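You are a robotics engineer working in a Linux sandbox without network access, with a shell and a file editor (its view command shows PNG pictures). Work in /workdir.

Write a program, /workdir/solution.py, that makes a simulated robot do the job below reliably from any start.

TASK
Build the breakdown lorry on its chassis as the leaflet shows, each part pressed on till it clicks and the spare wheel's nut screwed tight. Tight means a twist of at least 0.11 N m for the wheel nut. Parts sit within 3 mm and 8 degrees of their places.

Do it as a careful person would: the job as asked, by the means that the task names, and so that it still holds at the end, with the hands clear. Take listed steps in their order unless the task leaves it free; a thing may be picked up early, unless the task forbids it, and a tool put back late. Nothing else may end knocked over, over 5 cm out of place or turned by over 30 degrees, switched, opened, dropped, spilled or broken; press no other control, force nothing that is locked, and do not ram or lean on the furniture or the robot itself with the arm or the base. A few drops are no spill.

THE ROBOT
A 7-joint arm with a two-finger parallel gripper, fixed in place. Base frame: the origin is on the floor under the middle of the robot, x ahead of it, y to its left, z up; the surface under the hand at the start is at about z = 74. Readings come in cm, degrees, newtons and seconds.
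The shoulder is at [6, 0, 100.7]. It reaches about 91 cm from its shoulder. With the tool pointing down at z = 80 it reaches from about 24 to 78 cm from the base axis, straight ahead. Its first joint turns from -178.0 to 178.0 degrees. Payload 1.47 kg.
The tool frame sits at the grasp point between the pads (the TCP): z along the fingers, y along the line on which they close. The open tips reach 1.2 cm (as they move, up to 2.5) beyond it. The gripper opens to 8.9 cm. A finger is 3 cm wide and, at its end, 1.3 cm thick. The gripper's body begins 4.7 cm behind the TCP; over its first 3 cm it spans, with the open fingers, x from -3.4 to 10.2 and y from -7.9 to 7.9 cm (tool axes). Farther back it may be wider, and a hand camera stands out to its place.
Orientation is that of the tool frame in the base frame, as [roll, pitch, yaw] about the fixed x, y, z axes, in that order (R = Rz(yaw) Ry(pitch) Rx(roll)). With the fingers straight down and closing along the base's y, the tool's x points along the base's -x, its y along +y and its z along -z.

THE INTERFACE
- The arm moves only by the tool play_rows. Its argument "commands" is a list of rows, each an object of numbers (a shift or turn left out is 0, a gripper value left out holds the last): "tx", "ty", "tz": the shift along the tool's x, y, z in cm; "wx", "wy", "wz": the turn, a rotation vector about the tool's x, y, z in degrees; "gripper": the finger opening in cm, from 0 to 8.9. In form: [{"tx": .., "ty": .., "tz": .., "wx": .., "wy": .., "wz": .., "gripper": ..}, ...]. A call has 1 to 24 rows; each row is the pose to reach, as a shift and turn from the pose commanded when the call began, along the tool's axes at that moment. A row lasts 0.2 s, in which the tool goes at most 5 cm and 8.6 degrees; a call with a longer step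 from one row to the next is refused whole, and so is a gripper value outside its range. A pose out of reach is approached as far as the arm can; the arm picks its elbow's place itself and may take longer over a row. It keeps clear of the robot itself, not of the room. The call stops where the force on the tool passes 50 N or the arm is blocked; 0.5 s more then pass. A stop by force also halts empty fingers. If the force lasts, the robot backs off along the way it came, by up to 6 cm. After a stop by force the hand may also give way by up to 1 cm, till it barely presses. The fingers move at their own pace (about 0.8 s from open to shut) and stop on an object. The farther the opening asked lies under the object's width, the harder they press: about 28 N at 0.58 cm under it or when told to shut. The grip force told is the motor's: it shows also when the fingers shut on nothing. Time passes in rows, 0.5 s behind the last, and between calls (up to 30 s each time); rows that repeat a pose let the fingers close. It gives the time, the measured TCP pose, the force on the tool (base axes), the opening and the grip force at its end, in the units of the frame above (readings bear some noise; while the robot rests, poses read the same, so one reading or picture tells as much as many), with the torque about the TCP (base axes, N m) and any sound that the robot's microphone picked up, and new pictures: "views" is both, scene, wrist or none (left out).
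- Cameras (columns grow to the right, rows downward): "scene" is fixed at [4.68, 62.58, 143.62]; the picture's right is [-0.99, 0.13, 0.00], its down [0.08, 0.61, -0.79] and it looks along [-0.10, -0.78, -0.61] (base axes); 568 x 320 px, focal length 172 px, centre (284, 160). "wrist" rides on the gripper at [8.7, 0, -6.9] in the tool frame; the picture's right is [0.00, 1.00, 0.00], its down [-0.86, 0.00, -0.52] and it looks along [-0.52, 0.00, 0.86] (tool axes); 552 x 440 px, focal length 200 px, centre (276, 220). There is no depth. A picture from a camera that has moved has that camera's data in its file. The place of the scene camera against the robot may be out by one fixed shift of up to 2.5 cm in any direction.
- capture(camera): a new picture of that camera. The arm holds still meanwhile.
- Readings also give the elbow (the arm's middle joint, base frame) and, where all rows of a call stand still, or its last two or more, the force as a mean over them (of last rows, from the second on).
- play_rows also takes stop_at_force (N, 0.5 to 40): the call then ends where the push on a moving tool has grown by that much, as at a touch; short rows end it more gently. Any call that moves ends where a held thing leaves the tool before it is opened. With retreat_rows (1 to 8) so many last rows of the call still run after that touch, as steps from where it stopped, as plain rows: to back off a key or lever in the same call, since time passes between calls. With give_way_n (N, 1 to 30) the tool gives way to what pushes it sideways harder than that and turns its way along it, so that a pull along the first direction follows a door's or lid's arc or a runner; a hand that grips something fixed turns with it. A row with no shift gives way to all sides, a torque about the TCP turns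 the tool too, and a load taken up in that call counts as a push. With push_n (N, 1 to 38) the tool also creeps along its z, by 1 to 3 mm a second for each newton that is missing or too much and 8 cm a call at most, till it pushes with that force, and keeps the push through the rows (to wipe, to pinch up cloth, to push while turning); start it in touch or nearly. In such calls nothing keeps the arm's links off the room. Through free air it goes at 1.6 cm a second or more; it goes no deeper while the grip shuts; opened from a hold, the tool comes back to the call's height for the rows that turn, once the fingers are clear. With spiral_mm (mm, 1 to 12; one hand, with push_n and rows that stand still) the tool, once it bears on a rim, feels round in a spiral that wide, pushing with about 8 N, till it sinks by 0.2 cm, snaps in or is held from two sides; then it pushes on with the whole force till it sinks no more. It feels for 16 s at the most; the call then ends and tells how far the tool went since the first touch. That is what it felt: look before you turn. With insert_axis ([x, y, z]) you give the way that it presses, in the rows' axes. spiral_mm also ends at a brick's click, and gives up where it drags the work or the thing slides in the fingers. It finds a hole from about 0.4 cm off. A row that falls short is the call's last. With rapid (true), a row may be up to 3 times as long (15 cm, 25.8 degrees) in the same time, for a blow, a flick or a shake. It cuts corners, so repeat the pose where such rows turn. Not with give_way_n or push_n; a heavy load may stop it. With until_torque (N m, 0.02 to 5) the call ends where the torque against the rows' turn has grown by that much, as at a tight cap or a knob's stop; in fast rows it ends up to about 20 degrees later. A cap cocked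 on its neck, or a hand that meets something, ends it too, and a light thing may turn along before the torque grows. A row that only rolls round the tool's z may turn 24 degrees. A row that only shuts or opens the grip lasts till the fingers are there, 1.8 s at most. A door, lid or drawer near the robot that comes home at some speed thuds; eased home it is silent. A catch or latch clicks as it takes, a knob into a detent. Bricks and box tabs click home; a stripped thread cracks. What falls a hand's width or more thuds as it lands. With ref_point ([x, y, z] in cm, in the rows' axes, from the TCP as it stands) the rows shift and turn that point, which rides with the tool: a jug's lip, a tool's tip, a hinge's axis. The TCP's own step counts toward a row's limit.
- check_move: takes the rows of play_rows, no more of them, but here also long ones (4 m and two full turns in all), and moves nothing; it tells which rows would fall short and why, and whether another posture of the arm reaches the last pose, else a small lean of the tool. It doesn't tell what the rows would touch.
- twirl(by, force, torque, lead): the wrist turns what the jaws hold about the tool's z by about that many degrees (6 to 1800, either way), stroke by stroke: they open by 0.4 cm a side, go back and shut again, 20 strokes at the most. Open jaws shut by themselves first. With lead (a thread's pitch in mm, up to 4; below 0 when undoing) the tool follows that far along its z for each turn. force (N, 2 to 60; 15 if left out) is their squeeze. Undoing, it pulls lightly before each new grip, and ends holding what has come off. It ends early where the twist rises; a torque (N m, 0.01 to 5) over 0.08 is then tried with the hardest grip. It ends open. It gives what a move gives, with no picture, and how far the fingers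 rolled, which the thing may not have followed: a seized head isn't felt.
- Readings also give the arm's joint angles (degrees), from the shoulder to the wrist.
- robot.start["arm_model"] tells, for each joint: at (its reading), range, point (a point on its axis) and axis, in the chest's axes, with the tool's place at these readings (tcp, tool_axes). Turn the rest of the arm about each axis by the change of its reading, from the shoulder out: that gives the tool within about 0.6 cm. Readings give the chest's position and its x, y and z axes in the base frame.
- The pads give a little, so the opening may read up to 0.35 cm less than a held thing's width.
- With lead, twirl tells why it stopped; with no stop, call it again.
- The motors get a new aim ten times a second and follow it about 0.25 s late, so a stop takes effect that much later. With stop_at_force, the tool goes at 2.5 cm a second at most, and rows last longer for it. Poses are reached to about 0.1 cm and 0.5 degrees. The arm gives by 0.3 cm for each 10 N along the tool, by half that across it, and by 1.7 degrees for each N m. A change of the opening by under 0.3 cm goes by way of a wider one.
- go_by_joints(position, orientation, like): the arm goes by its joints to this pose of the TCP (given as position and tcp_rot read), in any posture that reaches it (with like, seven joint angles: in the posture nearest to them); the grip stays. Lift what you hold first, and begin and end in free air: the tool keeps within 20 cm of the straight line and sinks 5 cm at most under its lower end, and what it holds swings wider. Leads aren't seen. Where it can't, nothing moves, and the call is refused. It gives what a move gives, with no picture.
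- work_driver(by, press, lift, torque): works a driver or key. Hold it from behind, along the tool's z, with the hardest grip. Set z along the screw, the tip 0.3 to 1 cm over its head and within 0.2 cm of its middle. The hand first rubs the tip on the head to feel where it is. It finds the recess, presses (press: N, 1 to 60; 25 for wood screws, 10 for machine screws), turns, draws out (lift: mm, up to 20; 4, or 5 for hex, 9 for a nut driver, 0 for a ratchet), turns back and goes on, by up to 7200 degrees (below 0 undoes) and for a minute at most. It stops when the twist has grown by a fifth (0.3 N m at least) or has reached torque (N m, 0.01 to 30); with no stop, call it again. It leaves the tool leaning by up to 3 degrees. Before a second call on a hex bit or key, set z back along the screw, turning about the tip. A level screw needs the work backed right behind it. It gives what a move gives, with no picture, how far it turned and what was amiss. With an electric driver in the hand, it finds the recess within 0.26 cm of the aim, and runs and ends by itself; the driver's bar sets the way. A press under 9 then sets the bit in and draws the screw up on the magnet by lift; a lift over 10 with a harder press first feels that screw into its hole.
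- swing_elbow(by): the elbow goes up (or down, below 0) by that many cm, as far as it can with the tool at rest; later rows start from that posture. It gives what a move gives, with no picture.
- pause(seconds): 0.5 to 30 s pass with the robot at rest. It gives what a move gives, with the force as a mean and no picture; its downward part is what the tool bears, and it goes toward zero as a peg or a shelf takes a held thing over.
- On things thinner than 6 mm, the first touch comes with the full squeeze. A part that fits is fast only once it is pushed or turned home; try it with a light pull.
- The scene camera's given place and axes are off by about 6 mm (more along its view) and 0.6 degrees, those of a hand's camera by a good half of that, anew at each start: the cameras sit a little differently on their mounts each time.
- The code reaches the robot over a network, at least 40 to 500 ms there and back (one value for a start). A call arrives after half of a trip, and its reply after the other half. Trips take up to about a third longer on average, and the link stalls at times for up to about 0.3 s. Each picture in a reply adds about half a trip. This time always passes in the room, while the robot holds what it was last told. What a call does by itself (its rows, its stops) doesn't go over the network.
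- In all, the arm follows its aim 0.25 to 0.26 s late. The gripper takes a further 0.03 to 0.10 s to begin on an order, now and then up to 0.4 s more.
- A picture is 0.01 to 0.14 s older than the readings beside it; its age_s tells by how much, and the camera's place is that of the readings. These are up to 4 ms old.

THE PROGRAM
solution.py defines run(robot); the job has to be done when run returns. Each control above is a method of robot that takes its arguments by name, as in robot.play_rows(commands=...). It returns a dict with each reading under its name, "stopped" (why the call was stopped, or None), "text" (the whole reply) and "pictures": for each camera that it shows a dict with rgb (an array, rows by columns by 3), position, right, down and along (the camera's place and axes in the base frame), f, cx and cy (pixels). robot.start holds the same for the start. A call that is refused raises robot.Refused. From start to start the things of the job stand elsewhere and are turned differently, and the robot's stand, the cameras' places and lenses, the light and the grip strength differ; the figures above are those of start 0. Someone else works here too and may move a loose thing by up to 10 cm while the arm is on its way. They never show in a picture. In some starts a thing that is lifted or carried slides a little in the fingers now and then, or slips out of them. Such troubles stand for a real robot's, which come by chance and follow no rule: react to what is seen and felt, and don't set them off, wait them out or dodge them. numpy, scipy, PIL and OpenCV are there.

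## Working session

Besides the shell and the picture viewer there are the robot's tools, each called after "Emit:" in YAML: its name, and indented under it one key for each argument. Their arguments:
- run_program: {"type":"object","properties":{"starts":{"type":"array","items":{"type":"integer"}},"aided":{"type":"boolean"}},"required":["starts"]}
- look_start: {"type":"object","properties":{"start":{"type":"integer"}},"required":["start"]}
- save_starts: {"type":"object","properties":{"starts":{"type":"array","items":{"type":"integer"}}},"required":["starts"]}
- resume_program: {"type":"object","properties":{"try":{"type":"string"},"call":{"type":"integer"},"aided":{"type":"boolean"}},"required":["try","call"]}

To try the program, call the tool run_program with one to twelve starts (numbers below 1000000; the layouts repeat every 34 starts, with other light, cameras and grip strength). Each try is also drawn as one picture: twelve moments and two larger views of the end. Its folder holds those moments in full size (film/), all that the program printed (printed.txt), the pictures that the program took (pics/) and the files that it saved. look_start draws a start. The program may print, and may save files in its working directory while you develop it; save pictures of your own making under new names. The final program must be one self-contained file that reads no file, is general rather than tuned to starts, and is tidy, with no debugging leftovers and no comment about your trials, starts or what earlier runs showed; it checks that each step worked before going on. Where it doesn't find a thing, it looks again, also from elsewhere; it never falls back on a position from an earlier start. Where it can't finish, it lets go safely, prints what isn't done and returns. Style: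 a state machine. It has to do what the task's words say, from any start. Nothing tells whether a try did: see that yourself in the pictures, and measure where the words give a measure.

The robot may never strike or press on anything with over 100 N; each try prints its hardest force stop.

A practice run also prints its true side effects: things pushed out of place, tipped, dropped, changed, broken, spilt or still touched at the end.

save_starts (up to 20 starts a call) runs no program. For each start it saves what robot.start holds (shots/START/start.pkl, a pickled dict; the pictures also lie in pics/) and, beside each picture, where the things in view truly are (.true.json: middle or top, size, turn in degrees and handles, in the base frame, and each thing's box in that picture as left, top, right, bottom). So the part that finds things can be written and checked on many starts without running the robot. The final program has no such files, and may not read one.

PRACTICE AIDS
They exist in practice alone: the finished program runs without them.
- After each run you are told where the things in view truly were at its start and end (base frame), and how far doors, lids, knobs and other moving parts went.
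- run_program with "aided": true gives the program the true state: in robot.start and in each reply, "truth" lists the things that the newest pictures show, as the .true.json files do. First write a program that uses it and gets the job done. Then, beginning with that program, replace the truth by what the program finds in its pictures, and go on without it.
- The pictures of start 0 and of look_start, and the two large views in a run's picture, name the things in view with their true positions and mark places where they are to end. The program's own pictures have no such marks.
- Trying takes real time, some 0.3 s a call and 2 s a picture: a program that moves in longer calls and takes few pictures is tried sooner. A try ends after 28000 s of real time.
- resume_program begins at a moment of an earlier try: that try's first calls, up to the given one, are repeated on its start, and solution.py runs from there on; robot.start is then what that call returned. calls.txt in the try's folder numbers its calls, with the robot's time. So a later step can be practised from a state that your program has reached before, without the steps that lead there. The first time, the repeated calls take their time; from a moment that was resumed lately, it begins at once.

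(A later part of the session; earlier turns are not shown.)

```bash
cd /workdir; cat src/f_plan.py
```

```text
# ------------------------------------------------------------ choosing grasps

SKEWS = sorted(itertools.product(range(-30, 31, 10), (0, -15, 15, -28, 28, -38, 38)), key=np.linalg.norm)[1:]


class Grasp:
    """A way to hold a part: the tool's pose in the part's frame and the width between the pads.

    The hand may come in askew, in another pose and round a wider span; the part may then swivel as the fingers shut.
    """

    def __init__(self, tool, width, quality=0, entry=None, span=None):
        self.tool, self.width, self.quality = tool, width, quality
        self.entry, self.span = (tool, width) if entry is None else (entry, span)


def grasps_about(kind, axis, corners, angle):
    """Grasps that close along one axis of a part, the fingers turned by an angle about it."""
    y = np.eye(3)[axis]
    z = rot(y * angle) @ (-Z if axis < 2 else X)
    x = np.cross(y, z)
    low, high = corners.min(0), corners.max(0)
    width, centre = high[axis] - low[axis], (low + high) / 2
    face = np.array(list(itertools.product(*[[centre[k]] if k == axis else np.arange(low[k] + 0.05, high[k], 0.1)
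                                             for k in range(3)]))) - centre
    across, down = face @ x, face @ z
    own = (kind.shape.cloud - centre) @ np.c_[x, y, z]
    wide = np.vstack([own[np.abs(own[:, 1]) > width / 2 + 0.1] + s * 0.4 * X for s in SIDES])
    weight = (kind.shape.skin.mean(0) - centre) @ x
    sides = [0] if kind.round and angle == 0 and axis < 2 else np.arange(-2, 2.1, 0.4)
    for depth, side in itertools.product((0.7, 0.9, 1.1, 1.3, 1.6, 1.9, 2.3, 2.8), sides):
        tip = down.min() + depth
        touched = (np.abs(across - side) < 1.5) & (down < tip)
        if touched.sum() < 55 or tip > down.max() + 0.2:
            continue
        offset = np.array([side, 0, tip - tip_reach(width)])
        lever = abs(across[touched].mean() - weight)
        quality = min(touched.sum() / 100, 4) ** 0.5 - 0.3 * lever - 0.1 * abs(side) - 0.5 * (width > 7.5)
        for sign in SIDES:
            flip = np.array([sign, sign, 1])
            if body_clearance((own - offset) * flip) > 0.3 and hand_clearance((wide - offset) * flip, width, width + 1) > 0.2:
                yield Grasp(pose(centre + np.c_[x, y, z] @ offset, np.c_[x, y, z] * flip), width, quality)


@cache
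def grasps_of(kind, steepest=180):
    """All grasps of a part whose fingers lean no more than so much from its downward axis, the best first."""
    grasps = [grasp for axis, corners in kind.grips for angle in range(-170, 181, 10)
              if (abs(angle) if axis < 2 else 90) <= steepest for grasp in grasps_about(kind, axis, corners, angle)]
    return sorted(grasps, key=lambda grasp: -grasp.quality)


def lean(tool):
    return np.degrees(np.arccos(np.clip(-tool[2, 2], -1, 1)))


class Station:
    """A part in one pose among its surroundings; tells how well the hand fits there with a grasp."""

    def __init__(self, arm, bench, at, but=None, least=0.6):
        self.arm, self.bench, self.at, self.least = arm, bench, at, least
        points = bench.points_near(at[:3, 3], 55, but)
        self.points = points[np.hypot(*(points - at[:3, 3])[:, :2].T) < np.where(points[:, 2] > TABLE + 4, 27, 20)]
        self.tall = points[points[:, 2] > TABLE + 4][::3]
        self.postures = {}

    def clearance(self, tool, width, opened):
        corners = apply(tool, hand_corners(width, opened))
        if self.bench.by_leaflet(corners).any():
            return -1
        heights = corners[:, 2] - np.maximum(self.bench.floor(corners), self.bench.floor(tool[:3, 3]))
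        return min(heights.min(), hand_clearance(apply(inv(tool), self.points), width, opened))

    def forearm_room(self, tool):
        balls = np.vstack([self.arm.forearm(p) for p in (tool, tool @ STAND_OFF)])
        return np.linalg.norm(self.tall[:, None] - balls, axis=2).min(initial=99) - FOREARM_GIRTH

    def strain(self, tool):
        """How awkward the arm's posture is, from about 0 to 1; None where it cannot come there or has no room."""
        key = (*tool[:3, :2].round(1).ravel(), *(tool[:3, 3] // 1.5))
        if key not in self.postures:
            room = self.forearm_room(tool)
            joints = [self.arm.solve(p) for p in (tool, tool @ STAND_OFF, shifted(tool, 7 * Z))] if room > 0 else [None]
            self.postures[key] = None if any(j is None for j in joints) else (
                (joints[0][6] / 170) ** 4 + max(1 - joints[2][5] / 30, 0) + max(1 - room / 2, 0))
        return self.postures[key]

    def merit(self, tool, width, span=None):
        """At most zero; None where the grasp cannot be used, or has been tried twice."""
        if span is None and abs(tool[2, 1]) > 0.35 or lean(tool) > 62 or self.arm.spare_reach(tool) < 0:
            return None
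        tried = sum(np.linalg.norm((tool - old)[:3, 3]) < 3 and (tool * old)[:3, 2].sum() > 0.96
                    and abs((tool * old)[:3, 1].sum()) > 0.96 for old in self.bench.tried)
        room = self.clearance(tool, width, (span or width) + self.least) if tried < 2 else 0
        strain = self.strain(tool) if room > 0.14 else None
        return None if strain is None else -2 * max(0.45 - room, 0) - 0.2 * max(1 - room, 0) - 0.6 * strain - 0.4 * tried

    def square(self, tool, width):
        """The merit of coming in squarely, and that grasp; or None."""
        merit = self.merit(self.at @ tool, width)
        return None if merit is None else (merit, Grasp(tool, width))

    def askew(self, kind, tool, width):
        """The merit of the least skew with which the hand fits, and that grasp; or None."""
        square, tip = self.at @ tool, tip_reach(width)
        pinch, level = apply(square, Z * (tip - 0.5)), unit(np.cross(square[:3, 1], Z))
        for roll, yaw in SKEWS:
            entry = pose(pinch, rot(Z * yaw) @ rot(level * roll)) @ pose(-pinch) @ square
            if self.arm.spare_reach(entry) < 0.4:
                continue
            own = apply(inv(entry) @ self.at, kind.shape.cloud)
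            beside = own[np.abs(own[:, 0]) < 1.7]
            sides = beside[beside[:, 2] < tip - 0.45, 1]
            if len(sides) and min(sides.max(), -sides.min()) > 0.3 * width and body_clearance(own) > 0.3:
                span = max(2 * np.abs(beside[beside[:, 2] < tip + 0.2, 1]).max(), width)
                merit = self.merit(entry, width, span) if span < OPEN - 0.6 else None
                if merit is not None:
                    return merit - 0.03 * np.hypot(roll, yaw), Grasp(tool, width, 0, inv(self.at) @ entry, span)
        return None

    def opening(self, tool, width, most):
        """The widest gap, up to so much more than the width, that leaves the fingers some room."""
        room = min(self.clearance(tool, width, width + self.least), 0.4) - 0.02
        roomy = [e for e in (0.6, 0.8, 1.0, 1.4, 1.8) if e <= most and self.clearance(tool, width, width + e) > room]
        return min(width + max(roomy + [0.5]), OPEN)


class Plan:
    """Take a part with a grasp to a goal: its place in the chassis' frame, or a pose from which it settles into a rest."""

    def __init__(self, grasp, goal, rest=None):
        self.grasp, self.goal, self.rest, self.final = grasp, goal, rest, rest is None


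def plan_mounting(arm, bench, part, place, but):
    """The best grasp that serves both where the part lies and at its place on the lorry, or None."""
    pick, goal = Station(arm, bench, part.at, but), Station(arm, bench, bench.chassis @ place, but, least=0)
    best, top = None, -np.inf
    steepest = 0 if part.kind.round else 20
    least_turn = min(apart(part.at, goal.at @ twin)[1] for twin in part.kind.twins)
    for grasp in sorted(grasps_of(part.kind, steepest), key=lambda grasp: 0.04 * lean(grasp.tool) - grasp.quality):
        promise = grasp.quality - 0.04 * lean(grasp.tool)
        if promise < top + 0.02:
            break
        picks = [(pick.merit(part.at @ twin @ grasp.tool, grasp.width), k) for k, twin in enumerate(part.kind.twins)]
        picks = [pair for pair in picks if pair[0] is not None]
        if not picks or promise + max(picks)[0] < top:
            continue
        for twin in part.kind.twins:
            at_goal = goal.merit(goal.at @ twin @ grasp.tool, grasp.width)
            for at_pick, k in picks if at_goal is not None else ():
                first = part.kind.twins[k]
                merit = promise + at_pick + at_goal - 0.002 * (apart(part.at @ first, goal.at @ twin)[1] - least_turn)
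                if merit > top:
                    top, best = merit, Plan(Grasp(first @ grasp.tool, grasp.width, merit), place @ twin @ inv(first))
    return best


def plan_pressing(arm, bench, kind, place):
    """The tool pose in which the tips of the shut fingers bear on a mounted part and on nothing else; or None."""
    at, own, tip = bench.chassis @ place, kind.shape.cloud, tip_reach(0)
    station, tools = Station(arm, bench, at), []
    for spot, yaw in itertools.product(((0, 0), (-1, 0), (0, 1.2)), range(0, 360, 90)):
        under = own[(np.abs((own[:, :2] - spot) @ rot(Z * yaw)[:2, :2]) < (1.5, 0.65)).all(1)]
        tool = at @ pose((*spot, under[:, 2].max(initial=0) + tip), facing_down(yaw))
        if len(under) and station.merit(shifted(tool, 0.4 * Z), 0) is not None:
            tools.append((tool[2, 3] + 0.3 * np.hypot(*spot), tool))
    return min(tools, key=lambda pair: pair[0])[1] if tools else None


class Stance:
    """An attitude in which a part can be let go so that it settles into a rest, and the grasps that allow it."""

    def __init__(self, kind, rest, settled, axis, tilt):
        self.rest, self.settled, self.tilt = rest, settled, tilt
        self.at = self.tipped(kind, axis, tilt)
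        self.usable = bare_table_grasps(kind, self.at) & (np.abs(grasp_table(kind)[0][:, axis, 1]) > 0.9)
        heights = [apply(self.tipped(kind, axis, tilt * more), kind.shape.skin.mean(0))[2] for more in (1.4, 1.5)]
        self.usable &= heights[1] >= heights[0]

    def tipped(self, kind, axis, tilt):
        at = spin(self.settled[:3, axis], tilt) @ self.settled
        return shifted(at, -Z * apply(at, kind.shape.vertices)[:, 2].min())


@cache
def grasp_table(kind):
    """Of all a part's grasps: the tool's axes, the hand's corners and the quality."""
    grasps = grasps_of(kind)
    corners = [apply(grasp.tool, hand_corners(grasp.width, grasp.width + 0.6)) for grasp in grasps]
    return np.array([g.tool[:3, :3] for g in grasps]), np.array(corners), np.array([g.quality for g in grasps])


def bare_table_grasps(kind, at):
    axes, corners, _ = grasp_table(kind)
    up = at[2, :3]
    room = (corners @ up).min(1) - (kind.shape.vertices @ up).min()
    return (room > 0.22) & (axes[:, :, 2] @ up < -np.cos(np.radians(62))) & (np.abs(axes[:, :, 1] @ up) < 0.35)


@cache
def stances_of(kind):
    """All stances of a part, and for each rest the number of moves that it takes to stand the part upright."""
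    stances = [Stance(kind, index, rest @ twin, axis, tilt)
               for index, rest in enumerate(kind.rests) for twin in kind.twins[:None if index else 1]
               for axis in range(3) if abs((rest @ twin)[2, axis]) < 0.2 for tilt in (0, -10, 10, -20, 20)]
    stances = [stance for stance in stances if stance.usable.any()]
    moves = [0] + [9] * (len(kind.rests) - 1)
    for _ in range(3):
        for start, end in itertools.product(stances, stances):
            if not start.tilt and moves[end.rest] + 1 < moves[start.rest] and (start.usable & end.usable).any():
                moves[start.rest] = moves[end.rest] + 1
    return stances, moves


def set_down_choices(kind, at):
    """(twin, grasp, stance, moves left): those that leave the fewest moves, and of them the safest, come first."""
    stances, moves = stances_of(kind)
    axes, _, quality = grasp_table(kind)
    choices = []
    for twin, stance in itertools.product(kind.twins, stances):
        index = np.flatnonzero(bare_table_grasps(kind, at @ twin) & stance.usable)
        upright = -axes[index, :, 2] @ ((at @ twin)[2, :3] + stance.at[2, :3])
        merit = quality[index] + 0.8 * upright - 0.015 * abs(stance.tilt) - 10 * moves[stance.rest]
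        choices += [(m, twin, grasps_of(kind)[i], stance, moves[stance.rest]) for m, i in zip(merit, index)]
    return sorted(choices, key=lambda choice: -choice[0])


def plan_set_down(arm, bench, part, place, askew=False):
    """A move to a free spot, from where the part is nearer to being mounted at its place; or None."""
    kind, pick = part.kind, Station(arm, bench, part.at, part)
    choices, tried = [], Counter()
    for merit, twin, grasp, stance, left in set_down_choices(kind, part.at):
        if len(choices) > 80 or choices and merit < max(choice[0] for choice in choices):
            break
        attitude = tuple((twin @ grasp.tool)[:3, :3].round(2).ravel())
        tried[attitude] += not stance.tilt
        if not askew or not stance.tilt and tried[attitude] < 5:
            tool = twin @ grasp.tool
            way = pick.askew(kind, tool, grasp.width) if askew else pick.square(tool, grasp.width)
            choices += [(merit + way[0], twin, way[1], stance, left)] if way else []
    for _, twin, grasp, stance, left in sorted(choices, key=lambda choice: -choice[0])[:3]:
        for plan in landings(arm, bench, part, grasp, stance.at @ inv(twin), stance.settled @ inv(twin))[:12]:
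            if place is None or can_go_on(arm, bench, Part(kind, plan.rest), part, place, left):
                return plan
    return None


def plan_shift(arm, bench, part, grasp):
    """A move to a free spot for a part that is pinched askew, just as it lies; or None."""
    lying = part.kind.standing(part.at, np.zeros(3), 0)
    plans = landings(arm, bench, part, Grasp(grasp.entry, grasp.width), lying, lying, grasp.span)
    return plans[0] if plans else None


def landings(arm, bench, part, grasp, carried, settled, span=None):
    """Plans to let a part go on a free spot in one attitude, from which it settles into another; the best come first."""
    plans = []
    for spot, yaw in itertools.product(bench.free_spots(part), range(0, 360, 30)):
        frame = pose(spot, rot(Z * yaw)) @ pose(apply(settled, part.kind.shape.middle) * (-1, -1, 0))
        goal = frame @ carried
        merit = Station(arm, bench, goal, part).merit(goal @ grasp.tool, grasp.width, span)
        if merit is not None:
            plans.append((merit - 0.002 * np.linalg.norm(spot - part.middle), Plan(grasp, goal, frame @ settled)))
    return [plan for _, plan in sorted(plans, key=lambda pair: -pair[0])]


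def can_go_on(arm, bench, moved, part, place, left):
    if not left:
        return plan_mounting(arm, bench, moved, place, part) is not None
    pick = Station(arm, bench, moved.at, part)
    return any(pick.merit(moved.at @ twin @ grasp.tool, grasp.width) is not None
               for _, twin, grasp, _, after in set_down_choices(moved.kind, moved.at)[:200] if after < left)
```

```bash
cd /workdir; sed -n 1,280p src/g_job.py
```

```text
# --------------------------------------------------------- the state machine

NUT_TORQUE, NUT_PITCH = 0.15, 1.0
TALLEST = max(kind.shape.high[2] for kind in KINDS.values())
MOST_TRIES, MOST_RETAKES = 20, 4


class Unfinished(Exception):
    """The job cannot be carried on."""


class Builder:
    """Each state is a method that returns the next state, or None at the end."""

    def __init__(self, robot):
        self.arm, self.bench, self.camera = Arm(robot), Bench(), Camera()
        self.part = self.plan = self.hold = self.last_seen = None
        self.tries = self.presses = self.retakes = 0
        self.views, self.lorry_lost = [], True

    def run(self):
        state = self.begin
        while state:
            try:
                state = state()
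            except Dropped:
                state = self.dropped
            except (Blocked, ValueError) as trouble:
                print(f"Held up in {state.__name__}: {trouble}.")
                state = self.recover
            except Unfinished as reason:
                print(f"Giving up: {reason}.")
                state = self.give_up

    @property
    def step(self):
        return self.bench.steps_left[0]

    def count_try(self, what):
        self.tries += 1
        if self.tries > MOST_TRIES:
            raise Unfinished(what)

    # ---- moving and looking

    def cleared(self, tools):
        """Tool poses raised over all that stands or may stand there, and drawn in from the leaflet and the limit of reach."""
        arm, bench, holding = self.arm, self.bench, self.hold is not None
        relief = np.maximum(bench.relief(3, self.part if holding else None), TABLE + TALLEST) + 1.5
        points = np.vstack([hand_outline(arm.gap)] + ([apply(self.hold.pose, self.part.kind.hull.cloud)] if holding else []))
        underside, out = FOREARM_GIRTH * unit(np.array(list(itertools.product((-0.6, 0, 0.6), (-0.6, 0, 0.6), [-1])))), []
        for tool in tools:
            for _ in range(40):
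                placed = apply(tool, points)
                lowest = np.vstack([placed] + [ball + underside for ball in arm.forearm(tool)])
                tool = shifted(tool, Z * max((relief[cell_of(lowest)] - lowest[:, 2]).max(), 0))
                if arm.spare_reach(tool) > 1.2 and not bench.by_leaflet(placed).any():
                    break
                tool = shifted(tool, -0.7 * unit(arm.wrist(tool) * (1, 1, 0)))
            out.append(tool)
        return out

    def travel(self, target, gap=None, **options):
        """Goes to a pose over everything on the table."""
        arm = self.arm
        stops = self.cleared([arm.pose] + arm.arc(arm.pose, target))
        heights, order = np.array([stop[2, 3] for stop in stops]), np.arange(len(stops))
        heights = (heights - 1.5 * np.maximum(np.abs(order[:, None] - order) - 1, 0)).max(1)
        stops = [arm.pose] + [shifted(stop, Z * (height - stop[2, 3])) for stop, height in zip(stops, heights)]
        path = [row for a, b in zip(stops, stops[1:]) for row in arm.line(a, b, 4.4)]
        arm.follow(path + arm.line(stops[-1], target, 2.5), gap, **options)

    def descend(self, target, gap=None):
        """Goes over a pose, feels its way down to it and takes a picture."""
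        self.travel(self.cleared([target])[0], gap)
        self.arm.move(target, pace=0.5, stop_at_force=7, views="wrist")

    def picture(self):
        arm = self.arm
        if "wrist" not in (arm.reply.get("pictures") or {}):
            arm.play([arm.pose], views="wrist")
        return View(self.camera, arm.reply["pictures"]["wrist"], arm.pose, arm.gap)

    def aimed(self, point, turn, distance, lean, row):
        """The pose for a picture of a point, with the hand turned so much from facing away from the robot."""
        return self.camera.aimed(point, heading(point - self.arm.shoulder) + turn, distance, lean, row)

    def look(self, point, turn, distance, lean=0, row=-0.1):
        target = self.arm.within_reach(self.aimed(point, turn, distance, lean, row))
        self.travel(self.cleared([target])[0], OPEN, views="wrist")
        return self.picture()

    def look_aslant(self):
        """Adds a picture of the part from a side that shows it well and that the pictures so far lack."""
        arm, part = self.arm, self.part
        points, others = apply(part.at, part.kind.shape.cloud[::9]), self.bench.bodies(but=part)
        tools = [self.aimed(part.middle, turn + 7 * (self.tries % 3 - 1), 19, -12, 0) for turn in range(-160, 161, 20)]
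        choices = []
        for tool in self.cleared(tools):
            joints, camera = arm.solve(tool), tool @ self.camera.mount
            right, down, ahead = apply(inv(camera), part.middle)
            if joints is None or abs(right) > 0.8 * ahead or not -0.7 * ahead < down < 0.3 * ahead:
                continue
            sight = camera[:3, 3] - part.middle
            hidden = np.any([shape.hides(apply(inv(at), points), apply(inv(at), camera[:3, 3])) for shape, at in others], 0)
            new = min([between(sight, view.eye - part.middle) for view in self.views], default=0)
            endwise = min(abs(unit(sight) @ part.at[:3, 0]), 0.55)
            choices.append((min(new, 70) / 50 + 1.5 * endwise - 2 * hidden.mean() - np.linalg.norm(sight) / 12
                            - abs(joints[6] - arm.joints[6]) / 900, tool))
        if choices:
            self.travel(max(choices, key=lambda choice: choice[0])[1], OPEN, views="wrist")
        self.views.append(self.picture() if choices else self.look(part.middle, 50 * len(self.views) - 70, 25))

    def overview(self, spots, height=35):
        """Pictures from straight above some (bearing, radius) spots."""
        points = [rot(Z * bearing) @ (radius, 0, TABLE) + self.arm.shoulder * (1, 1, 0) for bearing, radius in spots]
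        if np.linalg.norm(points[-1] - self.arm.pose[:3, 3]) < np.linalg.norm(points[0] - self.arm.pose[:3, 3]):
            points.reverse()
        return [self.look(point, 0, height, 25, -0.1) for point in points]

    def straighten(self, always=False):
        """Undoes the sideways drift of the elbow and the winding of the wrist."""
        arm = self.arm
        if always or abs(arm.joints[2]) > 30 or arm.solve(arm.pose) is None:
            outward = (arm.pose[:3, 3] - arm.shoulder) * (1, 1, 0)
            home = arm.shoulder + unit(outward) * np.clip(np.linalg.norm(outward), 40, 52) + 3 * Z * (self.hold is not None)
            lifted = self.cleared([arm.pose])[0]
            arm.play(arm.line(arm.pose, lifted) + arm.line(lifted, pose(home, lifted[:3, :3])))
            arm.unfold(pose(home, facing_down(heading(outward))))

    # ---- getting to know the table

    def begin(self):
        bearing = np.clip(heading(self.arm.pose[:3, 3] - self.arm.shoulder), -70, 70)
        self.arm.unfold(pose(rot(Z * bearing) @ (42, 0, 104) + self.arm.shoulder * (1, 1, 0), facing_down(bearing)))
        return self.survey

    def survey(self):
        """Finds the table, the lorry and the parts, and calibrates the camera on the lorry."""
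        self.count_try("the chassis was not found")
        self.straighten()
        bench, shift = self.bench, 6 * (self.tries % 3 - 1)
        views = self.overview([(bearing + shift, 56 if k % 2 else 42) for k, bearing in enumerate(range(-72, 73, 18))])
        if not (bench.find_table(views) and bench.find_chassis(views)):
            return self.survey
        self.straighten()
        close = [self.look(apply(bench.chassis, X * x), turn, distance, lean, -0.25)
                 for x, turn, distance, lean in ((0, 0, 23, 20), (4, -80, 19, 0), (0, 0, 20, 0), (-4, 80, 19, 0))]
        rivals, first_mount = [], self.camera.mount
        for turn in (0, 180):
            self.camera.mount = first_mount
            rivals.append((*calibrate(close, bench.built, bench.chassis @ spin(Z, turn)), self.camera.mount))
            if rivals[-1][1] > 0.54:
                break
        bench.chassis, share, self.camera.mount = max(rivals, key=lambda rival: rival[1])
        if share < 0.42 - 0.01 * self.tries:
            bench.chassis, self.camera.mount = None, first_mount
            return self.survey
        bench.stand = bench.chassis if bench.stand is None else bench.stand
        bench.find_table(views)
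        bench.find_trays(views)
        bench.loose, self.lorry_lost = [], False
        bench.find_parts(views + close, SEEN)
        self.tries = max(self.tries - 1, 0)
        return self.choose

    def choose(self):
        """Picks the part for the leaflet's next step; one that has failed again and again is looked for anew."""
        if self.lorry_lost:
            return self.survey
        if self.arm.sounds["pop"] or not self.bench.steps_left:
            return self.inspect
        kind = self.step[0]
        self.count_try(f"the {kind.name} could not be mounted")
        parts = sorted([part for part in self.bench.loose if part.kind is kind], key=lambda part: -part.score)
        if parts and self.tries % 5 == 0:
            self.bench.dismiss(parts.pop())
            return self.search
        if not parts:
            return self.search if self.last_seen is None else self.look_round
        self.part = parts[(self.tries - 1) // 2 % len(parts)]
        return self.locate

    def look_round(self):
        """Looks from three sides at the place where a part went missing."""
        bench, point, self.last_seen = self.bench, self.last_seen, None
        self.straighten()
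        side = 1 if self.arm.joints[6] < 0 else -1
        views = [self.look(point, side * turn, 28, 8) for turn in (115, 0, -115)]
        bench.review(views, SURE)
        if bench.missing() and np.linalg.norm(point - bench.chassis[:3, 3]) < 28:
            bench.find_on_lorry(views)
        bench.find_parts(views, SEEN)
        return self.choose

    def search(self):
        """Looks over the whole table and the lorry again for what is missing; doubtful parts are judged anew."""
        bench = self.bench
        self.straighten()
        middle = heading(bench.chassis[:3, 3] - self.arm.shoulder) + 5 * (self.tries % 3 - 1)
        if self.tries < 4:
            views = self.overview([(middle + turn, (42, 60)[k % 2]) for k, turn in enumerate(range(-54, 55, 18))])
        else:
            views = self.overview([(middle + turn, (40, 66, 53)[k % 3]) for k, turn in enumerate(range(-56, 57, 8))], 26)
        bench.loose = [part for part in bench.loose if part.score > SURE]
        bench.find_trays(views)
        bench.review(views, SEEN - 0.005 * self.tries)
        if self.step[0] in bench.missing():
            self.last_seen = bench.chassis[:3, 3] + bench.chassis[:3, 0] * 8 * (self.tries % 3 - 1)
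            bench.mirages = bench.mirages[1:]
        return self.choose

    def locate(self):
        """Looks at the part and its neighbours from two sides, and from more while its attitude is in doubt."""
        bench, part = self.bench, self.part
        self.straighten()
        self.views, self.last_seen = [], part.middle
        self.look_aslant()
        self.look_aslant()
        bench.review(self.views, SURE, part)
        if part not in bench.loose or self.arm.sounds["pop"]:
            return self.choose
        while (lead := bench.study(self.views, part, self.tries > 1)) < CLEAR_LEAD and len(self.views) < 5:
            self.look_aslant()
        if part.score < SEEN:
            bench.dismiss(part)
            return self.choose
        return self.bring_near if lead < CLEAR_LEAD / 2 and self.tries < 3 else self.prepare

    # ---- handling a part

    def bring_near(self):
        """Plans to move a part whose attitude is still in doubt to a spot where it can be seen better."""
        self.plan = plan_set_down(self.arm, self.bench, self.part, None)
        return self.approach if self.plan else self.prepare

    def prepare(self):
        """Plans a direct move to the lorry, else one by way of a free spot, else clears a neighbour away."""
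        arm, bench, part, (kind, place) = self.arm, self.bench, self.part, self.step
        if part.kind is not kind:
            self.plan = plan_set_down(arm, bench, part, None)
            return self.approach if self.plan else self.choose
        self.plan = plan_mounting(arm, bench, part, place, part) or plan_set_down(arm, bench, part, place)
        if not self.plan and self.tries % 4 < 3:
            self.plan = plan_set_down(arm, bench, part, place, askew=True)
        if self.plan:
            return self.approach
        for other in sorted(bench.loose, key=lambda other: np.linalg.norm(other.middle - part.middle)):
            near = np.linalg.norm(other.middle - part.middle) < 5 + other.kind.shape.radius + kind.shape.radius
            if near and other.kind is not kind and plan_set_down(arm, bench, other, None):
                self.part = other
                return self.locate
        bench.tried.clear()
        return self.choose

    def approach(self):
        """Checks the part from just above it, then goes down round it."""
        arm, bench, part, grasp = self.arm, self.bench, self.part, self.plan.grasp
        shape, others = part.kind.shape, bench.bodies(but=part)
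        gap = Station(arm, bench, part.at, part).opening(part.at @ grasp.entry, grasp.span, 1.8)
        bench.tried.append(part.at @ grasp.entry)
        self.descend(part.at @ grasp.entry @ STAND_OFF, gap)
        view = self.picture()
        spread = (0.5, 0.5, 0.003, 0.02, 0.02, 0.01 if part.kind.round else 2)
        at = snap_to([view], shape, part.at, twist_grid((0.3, 0.3, 0, 0, 0, 0), 5), others, 6)
        at = fit([view] + self.views, shape, at, stiffness(spread), others, (3, 2, 1.5, 1.5))[0]
        if judge([view], shape, at, others)[0] < 0.38 or apart(at, part.at)[0] > 0.6:
            return self.choose
        part.at = at
        target = at @ grasp.entry
        arm.follow(arm.line(arm.pose, target @ pose(-Z * 3.5), 1.5))
        arm.follow(arm.line(arm.pose, target, 0.4), stop_at_force=6)
        arm.settle(target)
        return self.grip

    def grip(self):
        """Shuts the fingers; their gap must then be the part's width, or its span if it has stayed askew."""
        arm, grasp = self.arm, self.plan.grasp
```

```bash
cd /workdir; sed -n 280,550p src/g_job.py; cat dev/build.sh; cat dev/z_debug.py
```

```text
        arm, grasp = self.arm, self.plan.grasp
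        opened = arm.gap
        arm.set_gap(0, views="wrist")
        if abs(arm.gap - grasp.width + 0.1) > 0.4:
            askew = grasp.width < arm.gap < grasp.span + 0.3
            self.plan = plan_shift(arm, self.bench, self.part, grasp) if askew else None
        if not self.plan:
            arm.set_gap(max(opened, arm.gap + 0.6))
            arm.move(arm.pose @ STAND_OFF)
            return self.choose
        self.hold, self.presses = Hold(self.picture(), self.part.kind.shape, inv(self.plan.grasp.tool)), 0
        return self.lift

    def lift(self):
        """Lifts the part, off its stud if need be; its looks are noted anew if something has hidden it."""
        arm, hold, others = self.arm, self.hold, self.bench.bodies(but=self.part)
        view, pops = self.picture(), arm.sounds["pop"]
        for _ in range(3):
            points = apply(view.tool @ hold.pose, hold.shape.cloud)
            hidden = view.shows(points, others).sum() < 0.97 * view.shows(points).sum()
            arm.move(shifted(arm.pose, 3 * Z), pace=1, views="wrist" if hidden else "none")
            if not hidden:
                break
            view = self.picture()
            self.hold = Hold(view, hold.shape, hold.pose)
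        arm.sounds["pop"] = pops
        return self.square_up if self.part.kind is STACK and self.plan.final else self.carry

    def square_up(self):
        """A stack may roll between the pads; its black foot is looked at against the table beside the lorry."""
        outward = self.bench.chassis[:3, 1] * np.sign(self.plan.goal[1, 3])
        self.travel(self.cleared([shifted(self.target(), 8 * outward)])[0], views="wrist")
        view = self.picture()
        self.hold.update(view)
        self.hold.follow_roll(view)
        return self.carry

    def target(self):
        """The tool's pose with the held part at its goal."""
        return (self.bench.chassis @ self.plan.goal if self.plan.final else self.plan.goal) @ inv(self.hold.pose)

    def height(self):
        return self.arm.pose[2, 3] - self.target()[2, 3]

    def carry(self):
        self.descend(shifted(self.target(), Z * (BOLT_TOP + 1 if self.part.kind.round else 3)))
        return self.align

    def align(self):
        """Finds how the part sits between the pads, and where the lorry stands now."""
        arm, bench, kind, grasp = self.arm, self.bench, self.part.kind, self.plan.grasp
        if arm.gap < grasp.width - 0.7:
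            raise Dropped()
        view = self.picture()
        before, recognised = self.hold.pose, self.hold.update(view) > 0.2
        if self.hold.pose is not before:
            print(f"The {kind.name} has slid between the pads.")
        if not self.plan.final:
            return self.set_down
        self.lorry_lost = not bench.track_chassis([view], [(kind.shape, view.tool @ self.hold.pose)])
        room = Station(arm, bench, self.target(), self.part).clearance(self.target(), grasp.width, grasp.width)
        return self.put_back if self.lorry_lost or not recognised or room < 0.03 else self.press

    def lower(self, depth, force):
        """Lowers the part slowly to a depth under its goal, or until it bears with the force."""
        self.arm.play(self.arm.line(self.arm.pose, shifted(self.target(), -depth * Z), 0.11), stop_at_force=force)

    def seated(self):
        """Whether the wheel is down on the deck, the nut is on its thread, or any other part has clicked."""
        if self.part.kind.round:
            return self.height() < (1.0 if self.part.kind is WHEEL else 0.85)
        return self.arm.sounds["snap"] > 0

    def press(self):
        arm, kind = self.arm, self.part.kind
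        lead = BOLT_TOP - self.step[1][2, 3] if kind.round else STUD_HEIGHT
        start = shifted(self.target(), Z * (lead + 0.6))
        arm.sounds["snap"] = 0
        arm.play(arm.line(arm.pose, start, 0.6) + [start], stop_at_force=8)
        if not arm.reply["stopped"]:
            arm.settle(start, 0.03)
            self.lower(0.12, 4 if kind is NUT else 8)
        if not self.seated() and self.height() < 0.35:
            self.lower(0.7, 15)
        return self.feel if not self.seated() else self.screw if kind is NUT else self.release

    def feel(self):
        """Feels round for the studs or the bolt that the part has missed."""
        arm = self.arm
        if self.height() < (BOLT_TOP + 0.7 if self.part.kind.round else 2 * STUD_HEIGHT):
            arm.play([arm.pose] * 2, push_n=12, spiral_mm=3, insert_axis=(-arm.pose[2, :3]).tolist())
        return self.back_off if not self.seated() else self.screw if self.part.kind is NUT else self.release

    def back_off(self):
        """Lifts a part that has not gone home, to aim anew or to take a new grip."""
        arm = self.arm
        arm.play(arm.line(arm.pose, shifted(arm.pose, 1.2 * Z), 0.15), views="wrist")
        self.hold.update(self.picture())
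        self.presses += 1
        return self.carry if self.presses < 2 else self.put_back

    def put_back(self):
        grasp = self.plan.grasp
        self.plan = Plan(grasp, self.part.at @ grasp.entry @ inv(grasp.tool), self.part.at)
        return self.carry

    def screw(self):
        """Turns the nut until it is down on the wheel and its twist has risen to the torque."""
        arm, turned = self.arm, 0
        for _ in range(5):
            reply = arm.call("twirl", by=1200, force=15, torque=NUT_TORQUE, lead=NUT_PITCH)
            turned += abs(reply["fingers rolled"])
            if "torque asked for" in str(reply["stopped"]):
                return self.release if turned > 720 else self.unscrew
        self.let_go()
        raise Dropped()

    def unscrew(self):
        """Takes off a nut that has jammed at the start of its thread."""
        self.arm.call("twirl", by=-1100, force=30, lead=-NUT_PITCH)
        self.arm.set_gap(0)
        self.presses += 1
        return self.back_off

    def let_go(self):
        """Opens the fingers as far as there is room and draws the hand back; if it catches, a little to either side."""
        arm = self.arm
        station = Station(arm, self.bench, arm.pose, self.part)
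        self.hold = None
        arm.set_gap(station.opening(arm.pose, max(self.plan.grasp.width, arm.gap), 1.4))
        start = arm.pose
        for aside in (0, 0.25, -0.25):
            beside = start @ pose(aside * X)
            path = arm.line(arm.pose, beside, 0.5) + arm.line(beside, beside @ STAND_OFF, 0.5)
            if not arm.play(path, stop_at_force=5, views="wrist")["stopped"]:
                break

    def release(self):
        """Lets go of the mounted part and sees that it has stayed."""
        bench, part, goal = self.bench, self.part, self.plan.goal
        self.let_go()
        if bench.shows_mounted([self.picture()], part, goal) < 0.3:
            self.straighten()
            views = [self.look(apply(bench.chassis, goal[:3, 3]), turn, 24) for turn in (60, -60)]
            if bench.shows_mounted(views, part, goal) < 0.3:
                raise Dropped()
        bench.mount(part, goal)
        self.tries, self.last_seen = 0, None
        return self.check_stack if part.kind is STACK else self.choose

    def check_stack(self):
        """Looks at a corner of a stack's foot; if the stack has clicked on askew, it is pulled off and mounted anew."""
        bench, goal = self.bench, self.plan.goal
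        at, corner = bench.chassis @ goal, heading(bench.chassis[:, 0]) + 45 * np.sign(goal[1, 3])
        tool = self.cleared([self.camera.aimed(apply(at, 0.8 * Z), corner, 17, -12, 0)])[0]
        if self.arm.solve(tool, at_ease=False) is not None:
            self.travel(tool, OPEN, views="wrist")
        self.views, earlier = [self.picture()], bench.mounted[:-1]
        roll = foot_roll(self.views, at, [(kind.shape, bench.chassis @ place) for kind, place in earlier])
        if abs(roll) < 5 or self.retakes >= MOST_RETAKES:
            return self.choose
        print("The exhaust stack sits askew.")
        self.retakes += 1
        self.part.at = at @ spin(Z, roll)
        bench.rebuild(earlier)
        bench.loose.append(self.part)
        return self.prepare

    def set_down(self):
        arm = self.arm
        arm.play(arm.line(arm.pose, shifted(self.target(), 0.8 * Z), 0.6), stop_at_force=4)
        if not arm.reply["stopped"]:
            self.lower(0.3, 3)
        self.part.at = self.plan.rest
        self.let_go()
        return self.choose

    def inspect(self):
        """Looks at the lorry when it is finished or something has popped; a part that is astray is mounted again."""
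        bench, views = self.bench, []
        self.count_try("the lorry could not be checked")
        self.straighten()
        for turns in ((60, -60), (-130, 0, 130)):
            views += [self.look(bench.chassis[:3, 3], turn, 28) for turn in turns]
            self.lorry_lost = not bench.track_chassis(views, [])
            if self.lorry_lost:
                return self.survey
            kept = bench.still_mounted(views)
            if len(kept) == len(bench.mounted):
                break
        astray, sounds = len(bench.mounted) - len(kept), self.arm.sounds
        sounds["pop"] = max(sounds["pop"] - astray, 0)
        if astray:
            print("A part is no longer in its place.")
            bench.rebuild(kept)
            self.last_seen = apply(bench.chassis, self.step[1][:3, 3])
            return self.look_round
        if sounds["pop"]:
            return self.press_again
        if bench.steps_left:
            return self.choose
        print("The lorry is built.")
        return None

    def press_again(self):
        """What has popped off may have sunk back onto its studs: presses on each part, the latest first, till it clicks."""
        print("A part has popped off its studs.")
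        arm, pops = self.arm, self.arm.sounds["pop"]
        arm.sounds.clear()
        for kind, place in reversed(self.bench.mounted):
            tool = None if kind.round or arm.sounds["snap"] >= pops else plan_pressing(arm, self.bench, kind, place)
            if tool is not None:
                self.descend(shifted(tool, Z), 0)
                arm.play(arm.line(arm.pose, shifted(tool, -0.8 * Z), 0.11), stop_at_force=12)
                arm.move(tool @ STAND_OFF, pace=1)
        return self.choose

    # ---- troubles

    def dropped(self):
        """Goes to look for the part under the place where it left the fingers."""
        print(f"The {self.part.kind.name} has left the fingers.")
        arm = self.arm
        self.hold, self.last_seen = None, np.r_[arm.pose[:2, 3], TABLE + 3]
        self.bench.loose.remove(self.part)
        arm.play(arm.line(arm.pose, shifted(arm.pose, 4 * Z), 2))
        return self.look_round

    def recover(self):
        """Draws back after a move that was stopped, and unwinds the arm if it fell short."""
        self.count_try("the arm is blocked")
        arm, touched = self.arm, self.arm.reply["stopped"]
        way = Z if self.hold is not None else unit(Z - arm.pose[:3, 2])
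        arm.play(arm.line(arm.pose, shifted(arm.pose, 5 * way), 0.5), stop_at_force=10)
        if not touched:
            self.straighten(always=True)
        if self.hold is None:
            return self.choose
        self.hold.update(self.picture())
        self.presses += 1
        if self.presses < 2:
            return self.carry
        if self.plan.final:
            self.lorry_lost |= bool(touched)
        else:
            self.bench.tried += [self.target()] * 2
        return self.put_back

    def give_up(self):
        """Puts down what the hand holds, lifts it clear and tells what is left."""
        arm = self.arm
        with suppress(Blocked, Dropped, ValueError):
            if self.hold is not None:
                self.put_back()
                self.carry()
                self.set_down()
        with suppress(Blocked, Dropped, ValueError):
            if self.hold is not None:
                arm.play(arm.line(arm.pose, pose((*arm.pose[:2, 3], TABLE), arm.pose[:3, :3]), 0.5), stop_at_force=3)
                self.let_go()
            arm.play(arm.line(arm.pose, shifted(self.cleared([arm.pose])[0], 4 * Z)))
        print("Not done: " + (", ".join(kind.name for kind, _ in self.bench.steps_left) or "the last check") + ".")
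        return None


def run(robot):
    Builder(robot).run()
#!/bin/sh
cd /workdir
if [ "$1" = final ]; then cat src/[a-g]_*.py > solution.py; else cat src/[a-g]_*.py dev/z_debug.py > solution.py; fi
python -c "import solution" && wc -l solution.py


# ===================== dev only
import pickle as _pk, time as _tm, traceback as _tb, base64 as _b64, zlib as _zl
np.set_printoptions(precision=2, suppress=True, linewidth=200)
_LOG, _OUT, _B, _SNAP = [], [], [], []
_RESUME = None
_TN = {'lorry seat': 'seat', 'lorry cab': 'cab', 'front bumper': 'bumper', 'lorry bonnet': 'bonnet'}
_OX = {'dashboard': -.36, 'bumper': .15, 'bonnet': .07, 'crane jib': -1.3}
def note(*a):
    _OUT.append(' '.join(str(x) for x in a))
    with open('trace.txt', 'a') as f: f.write(_OUT[-1] + '\n')
def _true(b, kind, near):
    T = [t for t in b.arm.reply.get('truth', []) if _TN.get(t['name'], t['name']) == kind.name]
    if not T: return ''
    t = min(T, key=lambda t: np.linalg.norm(np.array(t['centre']) - apply(near, kind.shape.middle))); R = rot(Z * t['yaw'])
    at = pose(np.array([*t['centre'][:2], t['foot_top_z'][0]]) + R @ (X * _OX.get(kind.name, 0)), R)
    d = min(((wrap(heading(near[:, 0]) - heading((at @ w)[:, 0]))) for w in kind.twins), key=abs)
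    if t['tilt'] > 45: return f"mid-true {apply(near, kind.shape.middle) - t['centre']} tilt {t['tilt']}"
    return f"est-true {near[:3, 3] - at[:3, 3]} {0 if kind.round else d:.1f} tilt {t['tilt']}"
_call = Arm.call
def _logged(self, control, **a):
    t0 = _tm.time(); before = self.reply
    try: return _call(self, control, **a)
    finally:
        r = self.reply; b = _B[0]; b.calls += r is not before; b.wait += _tm.time() - t0
        if r is not before and (r.get('stopped') or r.get('heard') or 'left the tool' in r['text'] or 'spiral_mm' in a):
            note('     !', b.calls, b.state, str(r.get('stopped'))[:48], r.get('heard'), r['ft_force'], r['position'], 'LEFT' * ('left the tool' in r['text']))
Arm.call = _logged
def _state(b):
    B = b.bench
    return dict(state=b.state, call=b.calls, mount=b.camera.mount, held=b.hold and b.hold.pose, hold=b.hold and dict(b.hold.__dict__, shape=None), part=b.part and (b.part.kind.name, b.part.at), index=B.loose.index(b.part) if b.part in B.loose else None,
                plan=b.plan and (b.plan.grasp.tool, b.plan.grasp.width, b.plan.goal, b.plan.rest), entry=b.plan and (b.plan.grasp.entry, b.plan.grasp.span), tries=b.tries, last_seen=b.last_seen, stand=B.stand, chassis=B.chassis, loose=[(p.kind.name, p.at, p.score) for p in B.loose],
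                mounted=[(k.name, p) for k, p in B.mounted], trays=[(r.high, a) for r, a in B.trays], table=None if B.table is None else _zl.compress(np.packbits(B.table).tobytes()))
def restore(B, d):
    B.chassis = d['chassis']; B.stand = d.get('stand', d['chassis']); B.trays = [(TRAY_RIM, a) for h, a in d['trays']]
    B.table = None if d['table'] is None else np.unpackbits(np.frombuffer(_zl.decompress(d['table']), np.uint8))[:GRID[..., 0].size].reshape(GRID.shape[:2]) > 0
    B.rebuild([(KINDS[n], p) for n, p in d['mounted']])
    B.loose = [Part(KINDS[n], a, s) for n, a, s in d['loose']]
_pic = Builder.picture
def _picture(self):
    v = _pic(self)
    _LOG.append(dict(_state(self), jpg=cv2.imencode('.png', v.rgb)[1], f=v.f, tool=v.tool, gap=v.gap, truth=self.arm.reply.get('truth')))
    return v
Builder.picture = _picture
def _wrap(name):
    f = getattr(Builder, name)
    def g(b):
        c0 = b.calls; b.state = name; _SNAP.append(_state(b)); p = b.part; ch = b.bench.chassis; before = {id(q): q for q in b.bench.loose}
        try: nxt = f(b)
        except Exception as e:
            note(f'[{b.calls} {b.arm.reply["t"]:.0f}s] {name} RAISED {e!r} {b.arm.joints} {b.arm.pose[:3, 3]} spare {b.arm.spare_reach(b.arm.pose):.1f}'); raise
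        x = ''
        if name == 'survey' and b.bench.chassis is not None: x = f"{b.bench.chassis[:3, 3]} {heading(b.bench.chassis[:, 0]):.1f} mount {twist_from(CAMERA_MOUNT, b.camera.mount)} missing {[k.name for k in b.bench.missing()]}"
        if name == 'choose' and b.part: x = f'==== {b.part.kind.name} try {b.tries}'
        if name in ('locate', 'search', 'look_round'):
            now = {id(q): q for q in b.bench.loose}
            x = ' '.join([f'-{q.kind.name}' for i, q in before.items() if i not in now] + [f'+{q.kind.name}{q.middle}up{q.at[2, 2]:.1f}s{q.score:.2f}' for i, q in now.items() if i not in before])
        if name == 'locate' and p in b.bench.loose: x += f" views {len(b.views)} score {p.score:.2f} up {p.at[2, 2]:.2f} {_true(b, p.kind, p.at)}"
        if name in ('prepare', 'bring_near') and b.plan: g_ = b.plan.grasp; x = f"final {b.plan.final} w {g_.width:.1f} q {g_.quality:.2f} skew {apart(g_.tool, g_.entry)[1]:.0f} lean {lean(p.at @ g_.entry):.0f} tip {apply(g_.tool, Z * tip_reach(g_.width))}"
        if name == 'grip': x = f"gap {b.arm.gap} force {b.arm.reply['finger_force']} w {b.plan and b.plan.grasp.width}"
        if name == 'align' and b.hold is not None: x = f"chassis {twist_from(ch, b.bench.chassis)[[0, 1, 5]]} {_true(b, p.kind, b.arm.pose @ b.hold.pose)}"
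        if name in ('press', 'screw', 'feel') and b.hold is not None: x = f"off {b.arm.pose[:3, 3] - b.target()[:3, 3]} F {b.arm.reply['ft_force']}"
        if name in ('square_up',): x = _true(b, p.kind, b.arm.pose @ b.hold.pose)
        if name == 'lift' and b.calls - c0 > 1: x = f'HIDDEN {b.calls - c0}'
        if name in ('release', 'check_stack'): x = _true(b, p.kind, b.bench.chassis @ b.plan.goal)
        x += ''.join(_X); _X.clear()
        if x or nxt is None or name not in ('carry', 'approach', 'begin', 'lift') or name == 'approach' and nxt != b.grip: note(f'[{b.calls} {b.arm.reply["t"]:.0f}s] {name}>{nxt and nxt.__name__} {x}')
        return nxt
    g.__name__ = name; setattr(Builder, name, g)
for _n in 'begin survey choose search locate bring_near prepare approach grip carry align set_down press feel back_off put_back screw unscrew look_round release dropped recover give_up inspect lift square_up press_again check_stack'.split():
    if hasattr(Builder, _n): _wrap(_n)
_X = []
def _spy(owner, name, show):
    f = owner[name] if isinstance(owner, dict) else getattr(owner, name)
    def g(*a, **k):
        r = f(*a, **k); _X.append(show(r, *a)); return r
    owner.__setitem__(name, g) if isinstance(owner, dict) else setattr(owner, name, g)
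_spy(Bench, 'study', lambda r, *a: f' lead {r:.0f}')
_spy(Bench, 'still_mounted', lambda r, B, v: f' kept {len(r)}/{len(B.mounted)}')
_spy(Bench, 'shows_mounted', lambda r, *a: f' shown {r:.2f}')
_spy(Hold, 'update', lambda r, h, v: f' hand {r:.2f} n{len(h.points)}' + ('' if np.allclose(h.pose, h.first) else f' SLID {twist_from(h.first, h.pose)[[0, 2, 4]]}'))
_spy(globals(), 'calibrate', lambda r, *a: f' cal {r[1]:.2f}')
_spy(globals(), 'track', lambda r, v, sh, *a: f' track {r[1]:.2f}' if sh is _B[0].bench.built and _B[0].state != 'survey' else '')
_spy(globals(), 'judge', lambda r, *a: f' above {r[0]:.2f}' if _B[0].state == 'approach' else '')
_spy(Hold, 'follow_roll', lambda r, h, v: f' roll {heading((inv(inv(_B[0].plan.grasp.tool)) @ h.pose)[:, 0]):.1f}')
_spy(globals(), 'foot_roll', lambda r, *a: f' foot {r:.1f}')
_spy(Arm, 'call', lambda r, s, c: f" twirl {r['fingers rolled']} {r['stopped']}" if c == 'twirl' else '')
_init = Builder.__init__
def _i(self, robot):
    self.calls = self.wait = 0; self.state = ''; _B[:] = [self]
    d = _RESUME and _pk.loads(_b64.b64decode(_RESUME))
    if d: robot.start.update(d['model']) if 'arm_model' not in robot.start else None
    _init(self, robot); self.model = {k: robot.start[k] for k in ('arm_model', 'chest position')}
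    if d:
        restore(self.bench, d); self.camera.mount, self.tries, self.calls = d['mount'], d['tries'], d['call']
        if d.get('hold'): self.hold = Hold.__new__(Hold); self.hold.__dict__ = d['hold']
        self.part = None if d['index'] is None else self.bench.loose[d['index']]
        if self.hold: self.hold.shape = self.part.kind.shape
        self.plan = d['plan'] and Plan(Grasp(d['plan'][0], d['plan'][1], 0, *(d.get('entry') or ())), *d['plan'][2:])
        self.begin = getattr(self, d['state']); self.last_seen = d.get('last_seen'); self.lorry_lost = False
Builder.__init__ = _i
_run = run
def run(robot):
    t0 = _tm.time()
    try: _run(robot)
    except Exception: note(_tb.format_exc()); print(_tb.format_exc()[-400:])
    b = _B[0]
    _pk.dump(_LOG, open('views.pkl', 'wb')); _pk.dump((_SNAP, b.model), open('snaps.pkl', 'wb'))
    print(f'mounted {len(b.bench.mounted)} pics {len(_LOG)} real {_tm.time() - t0:.0f}s waiting {b.wait:.0f}s')
```

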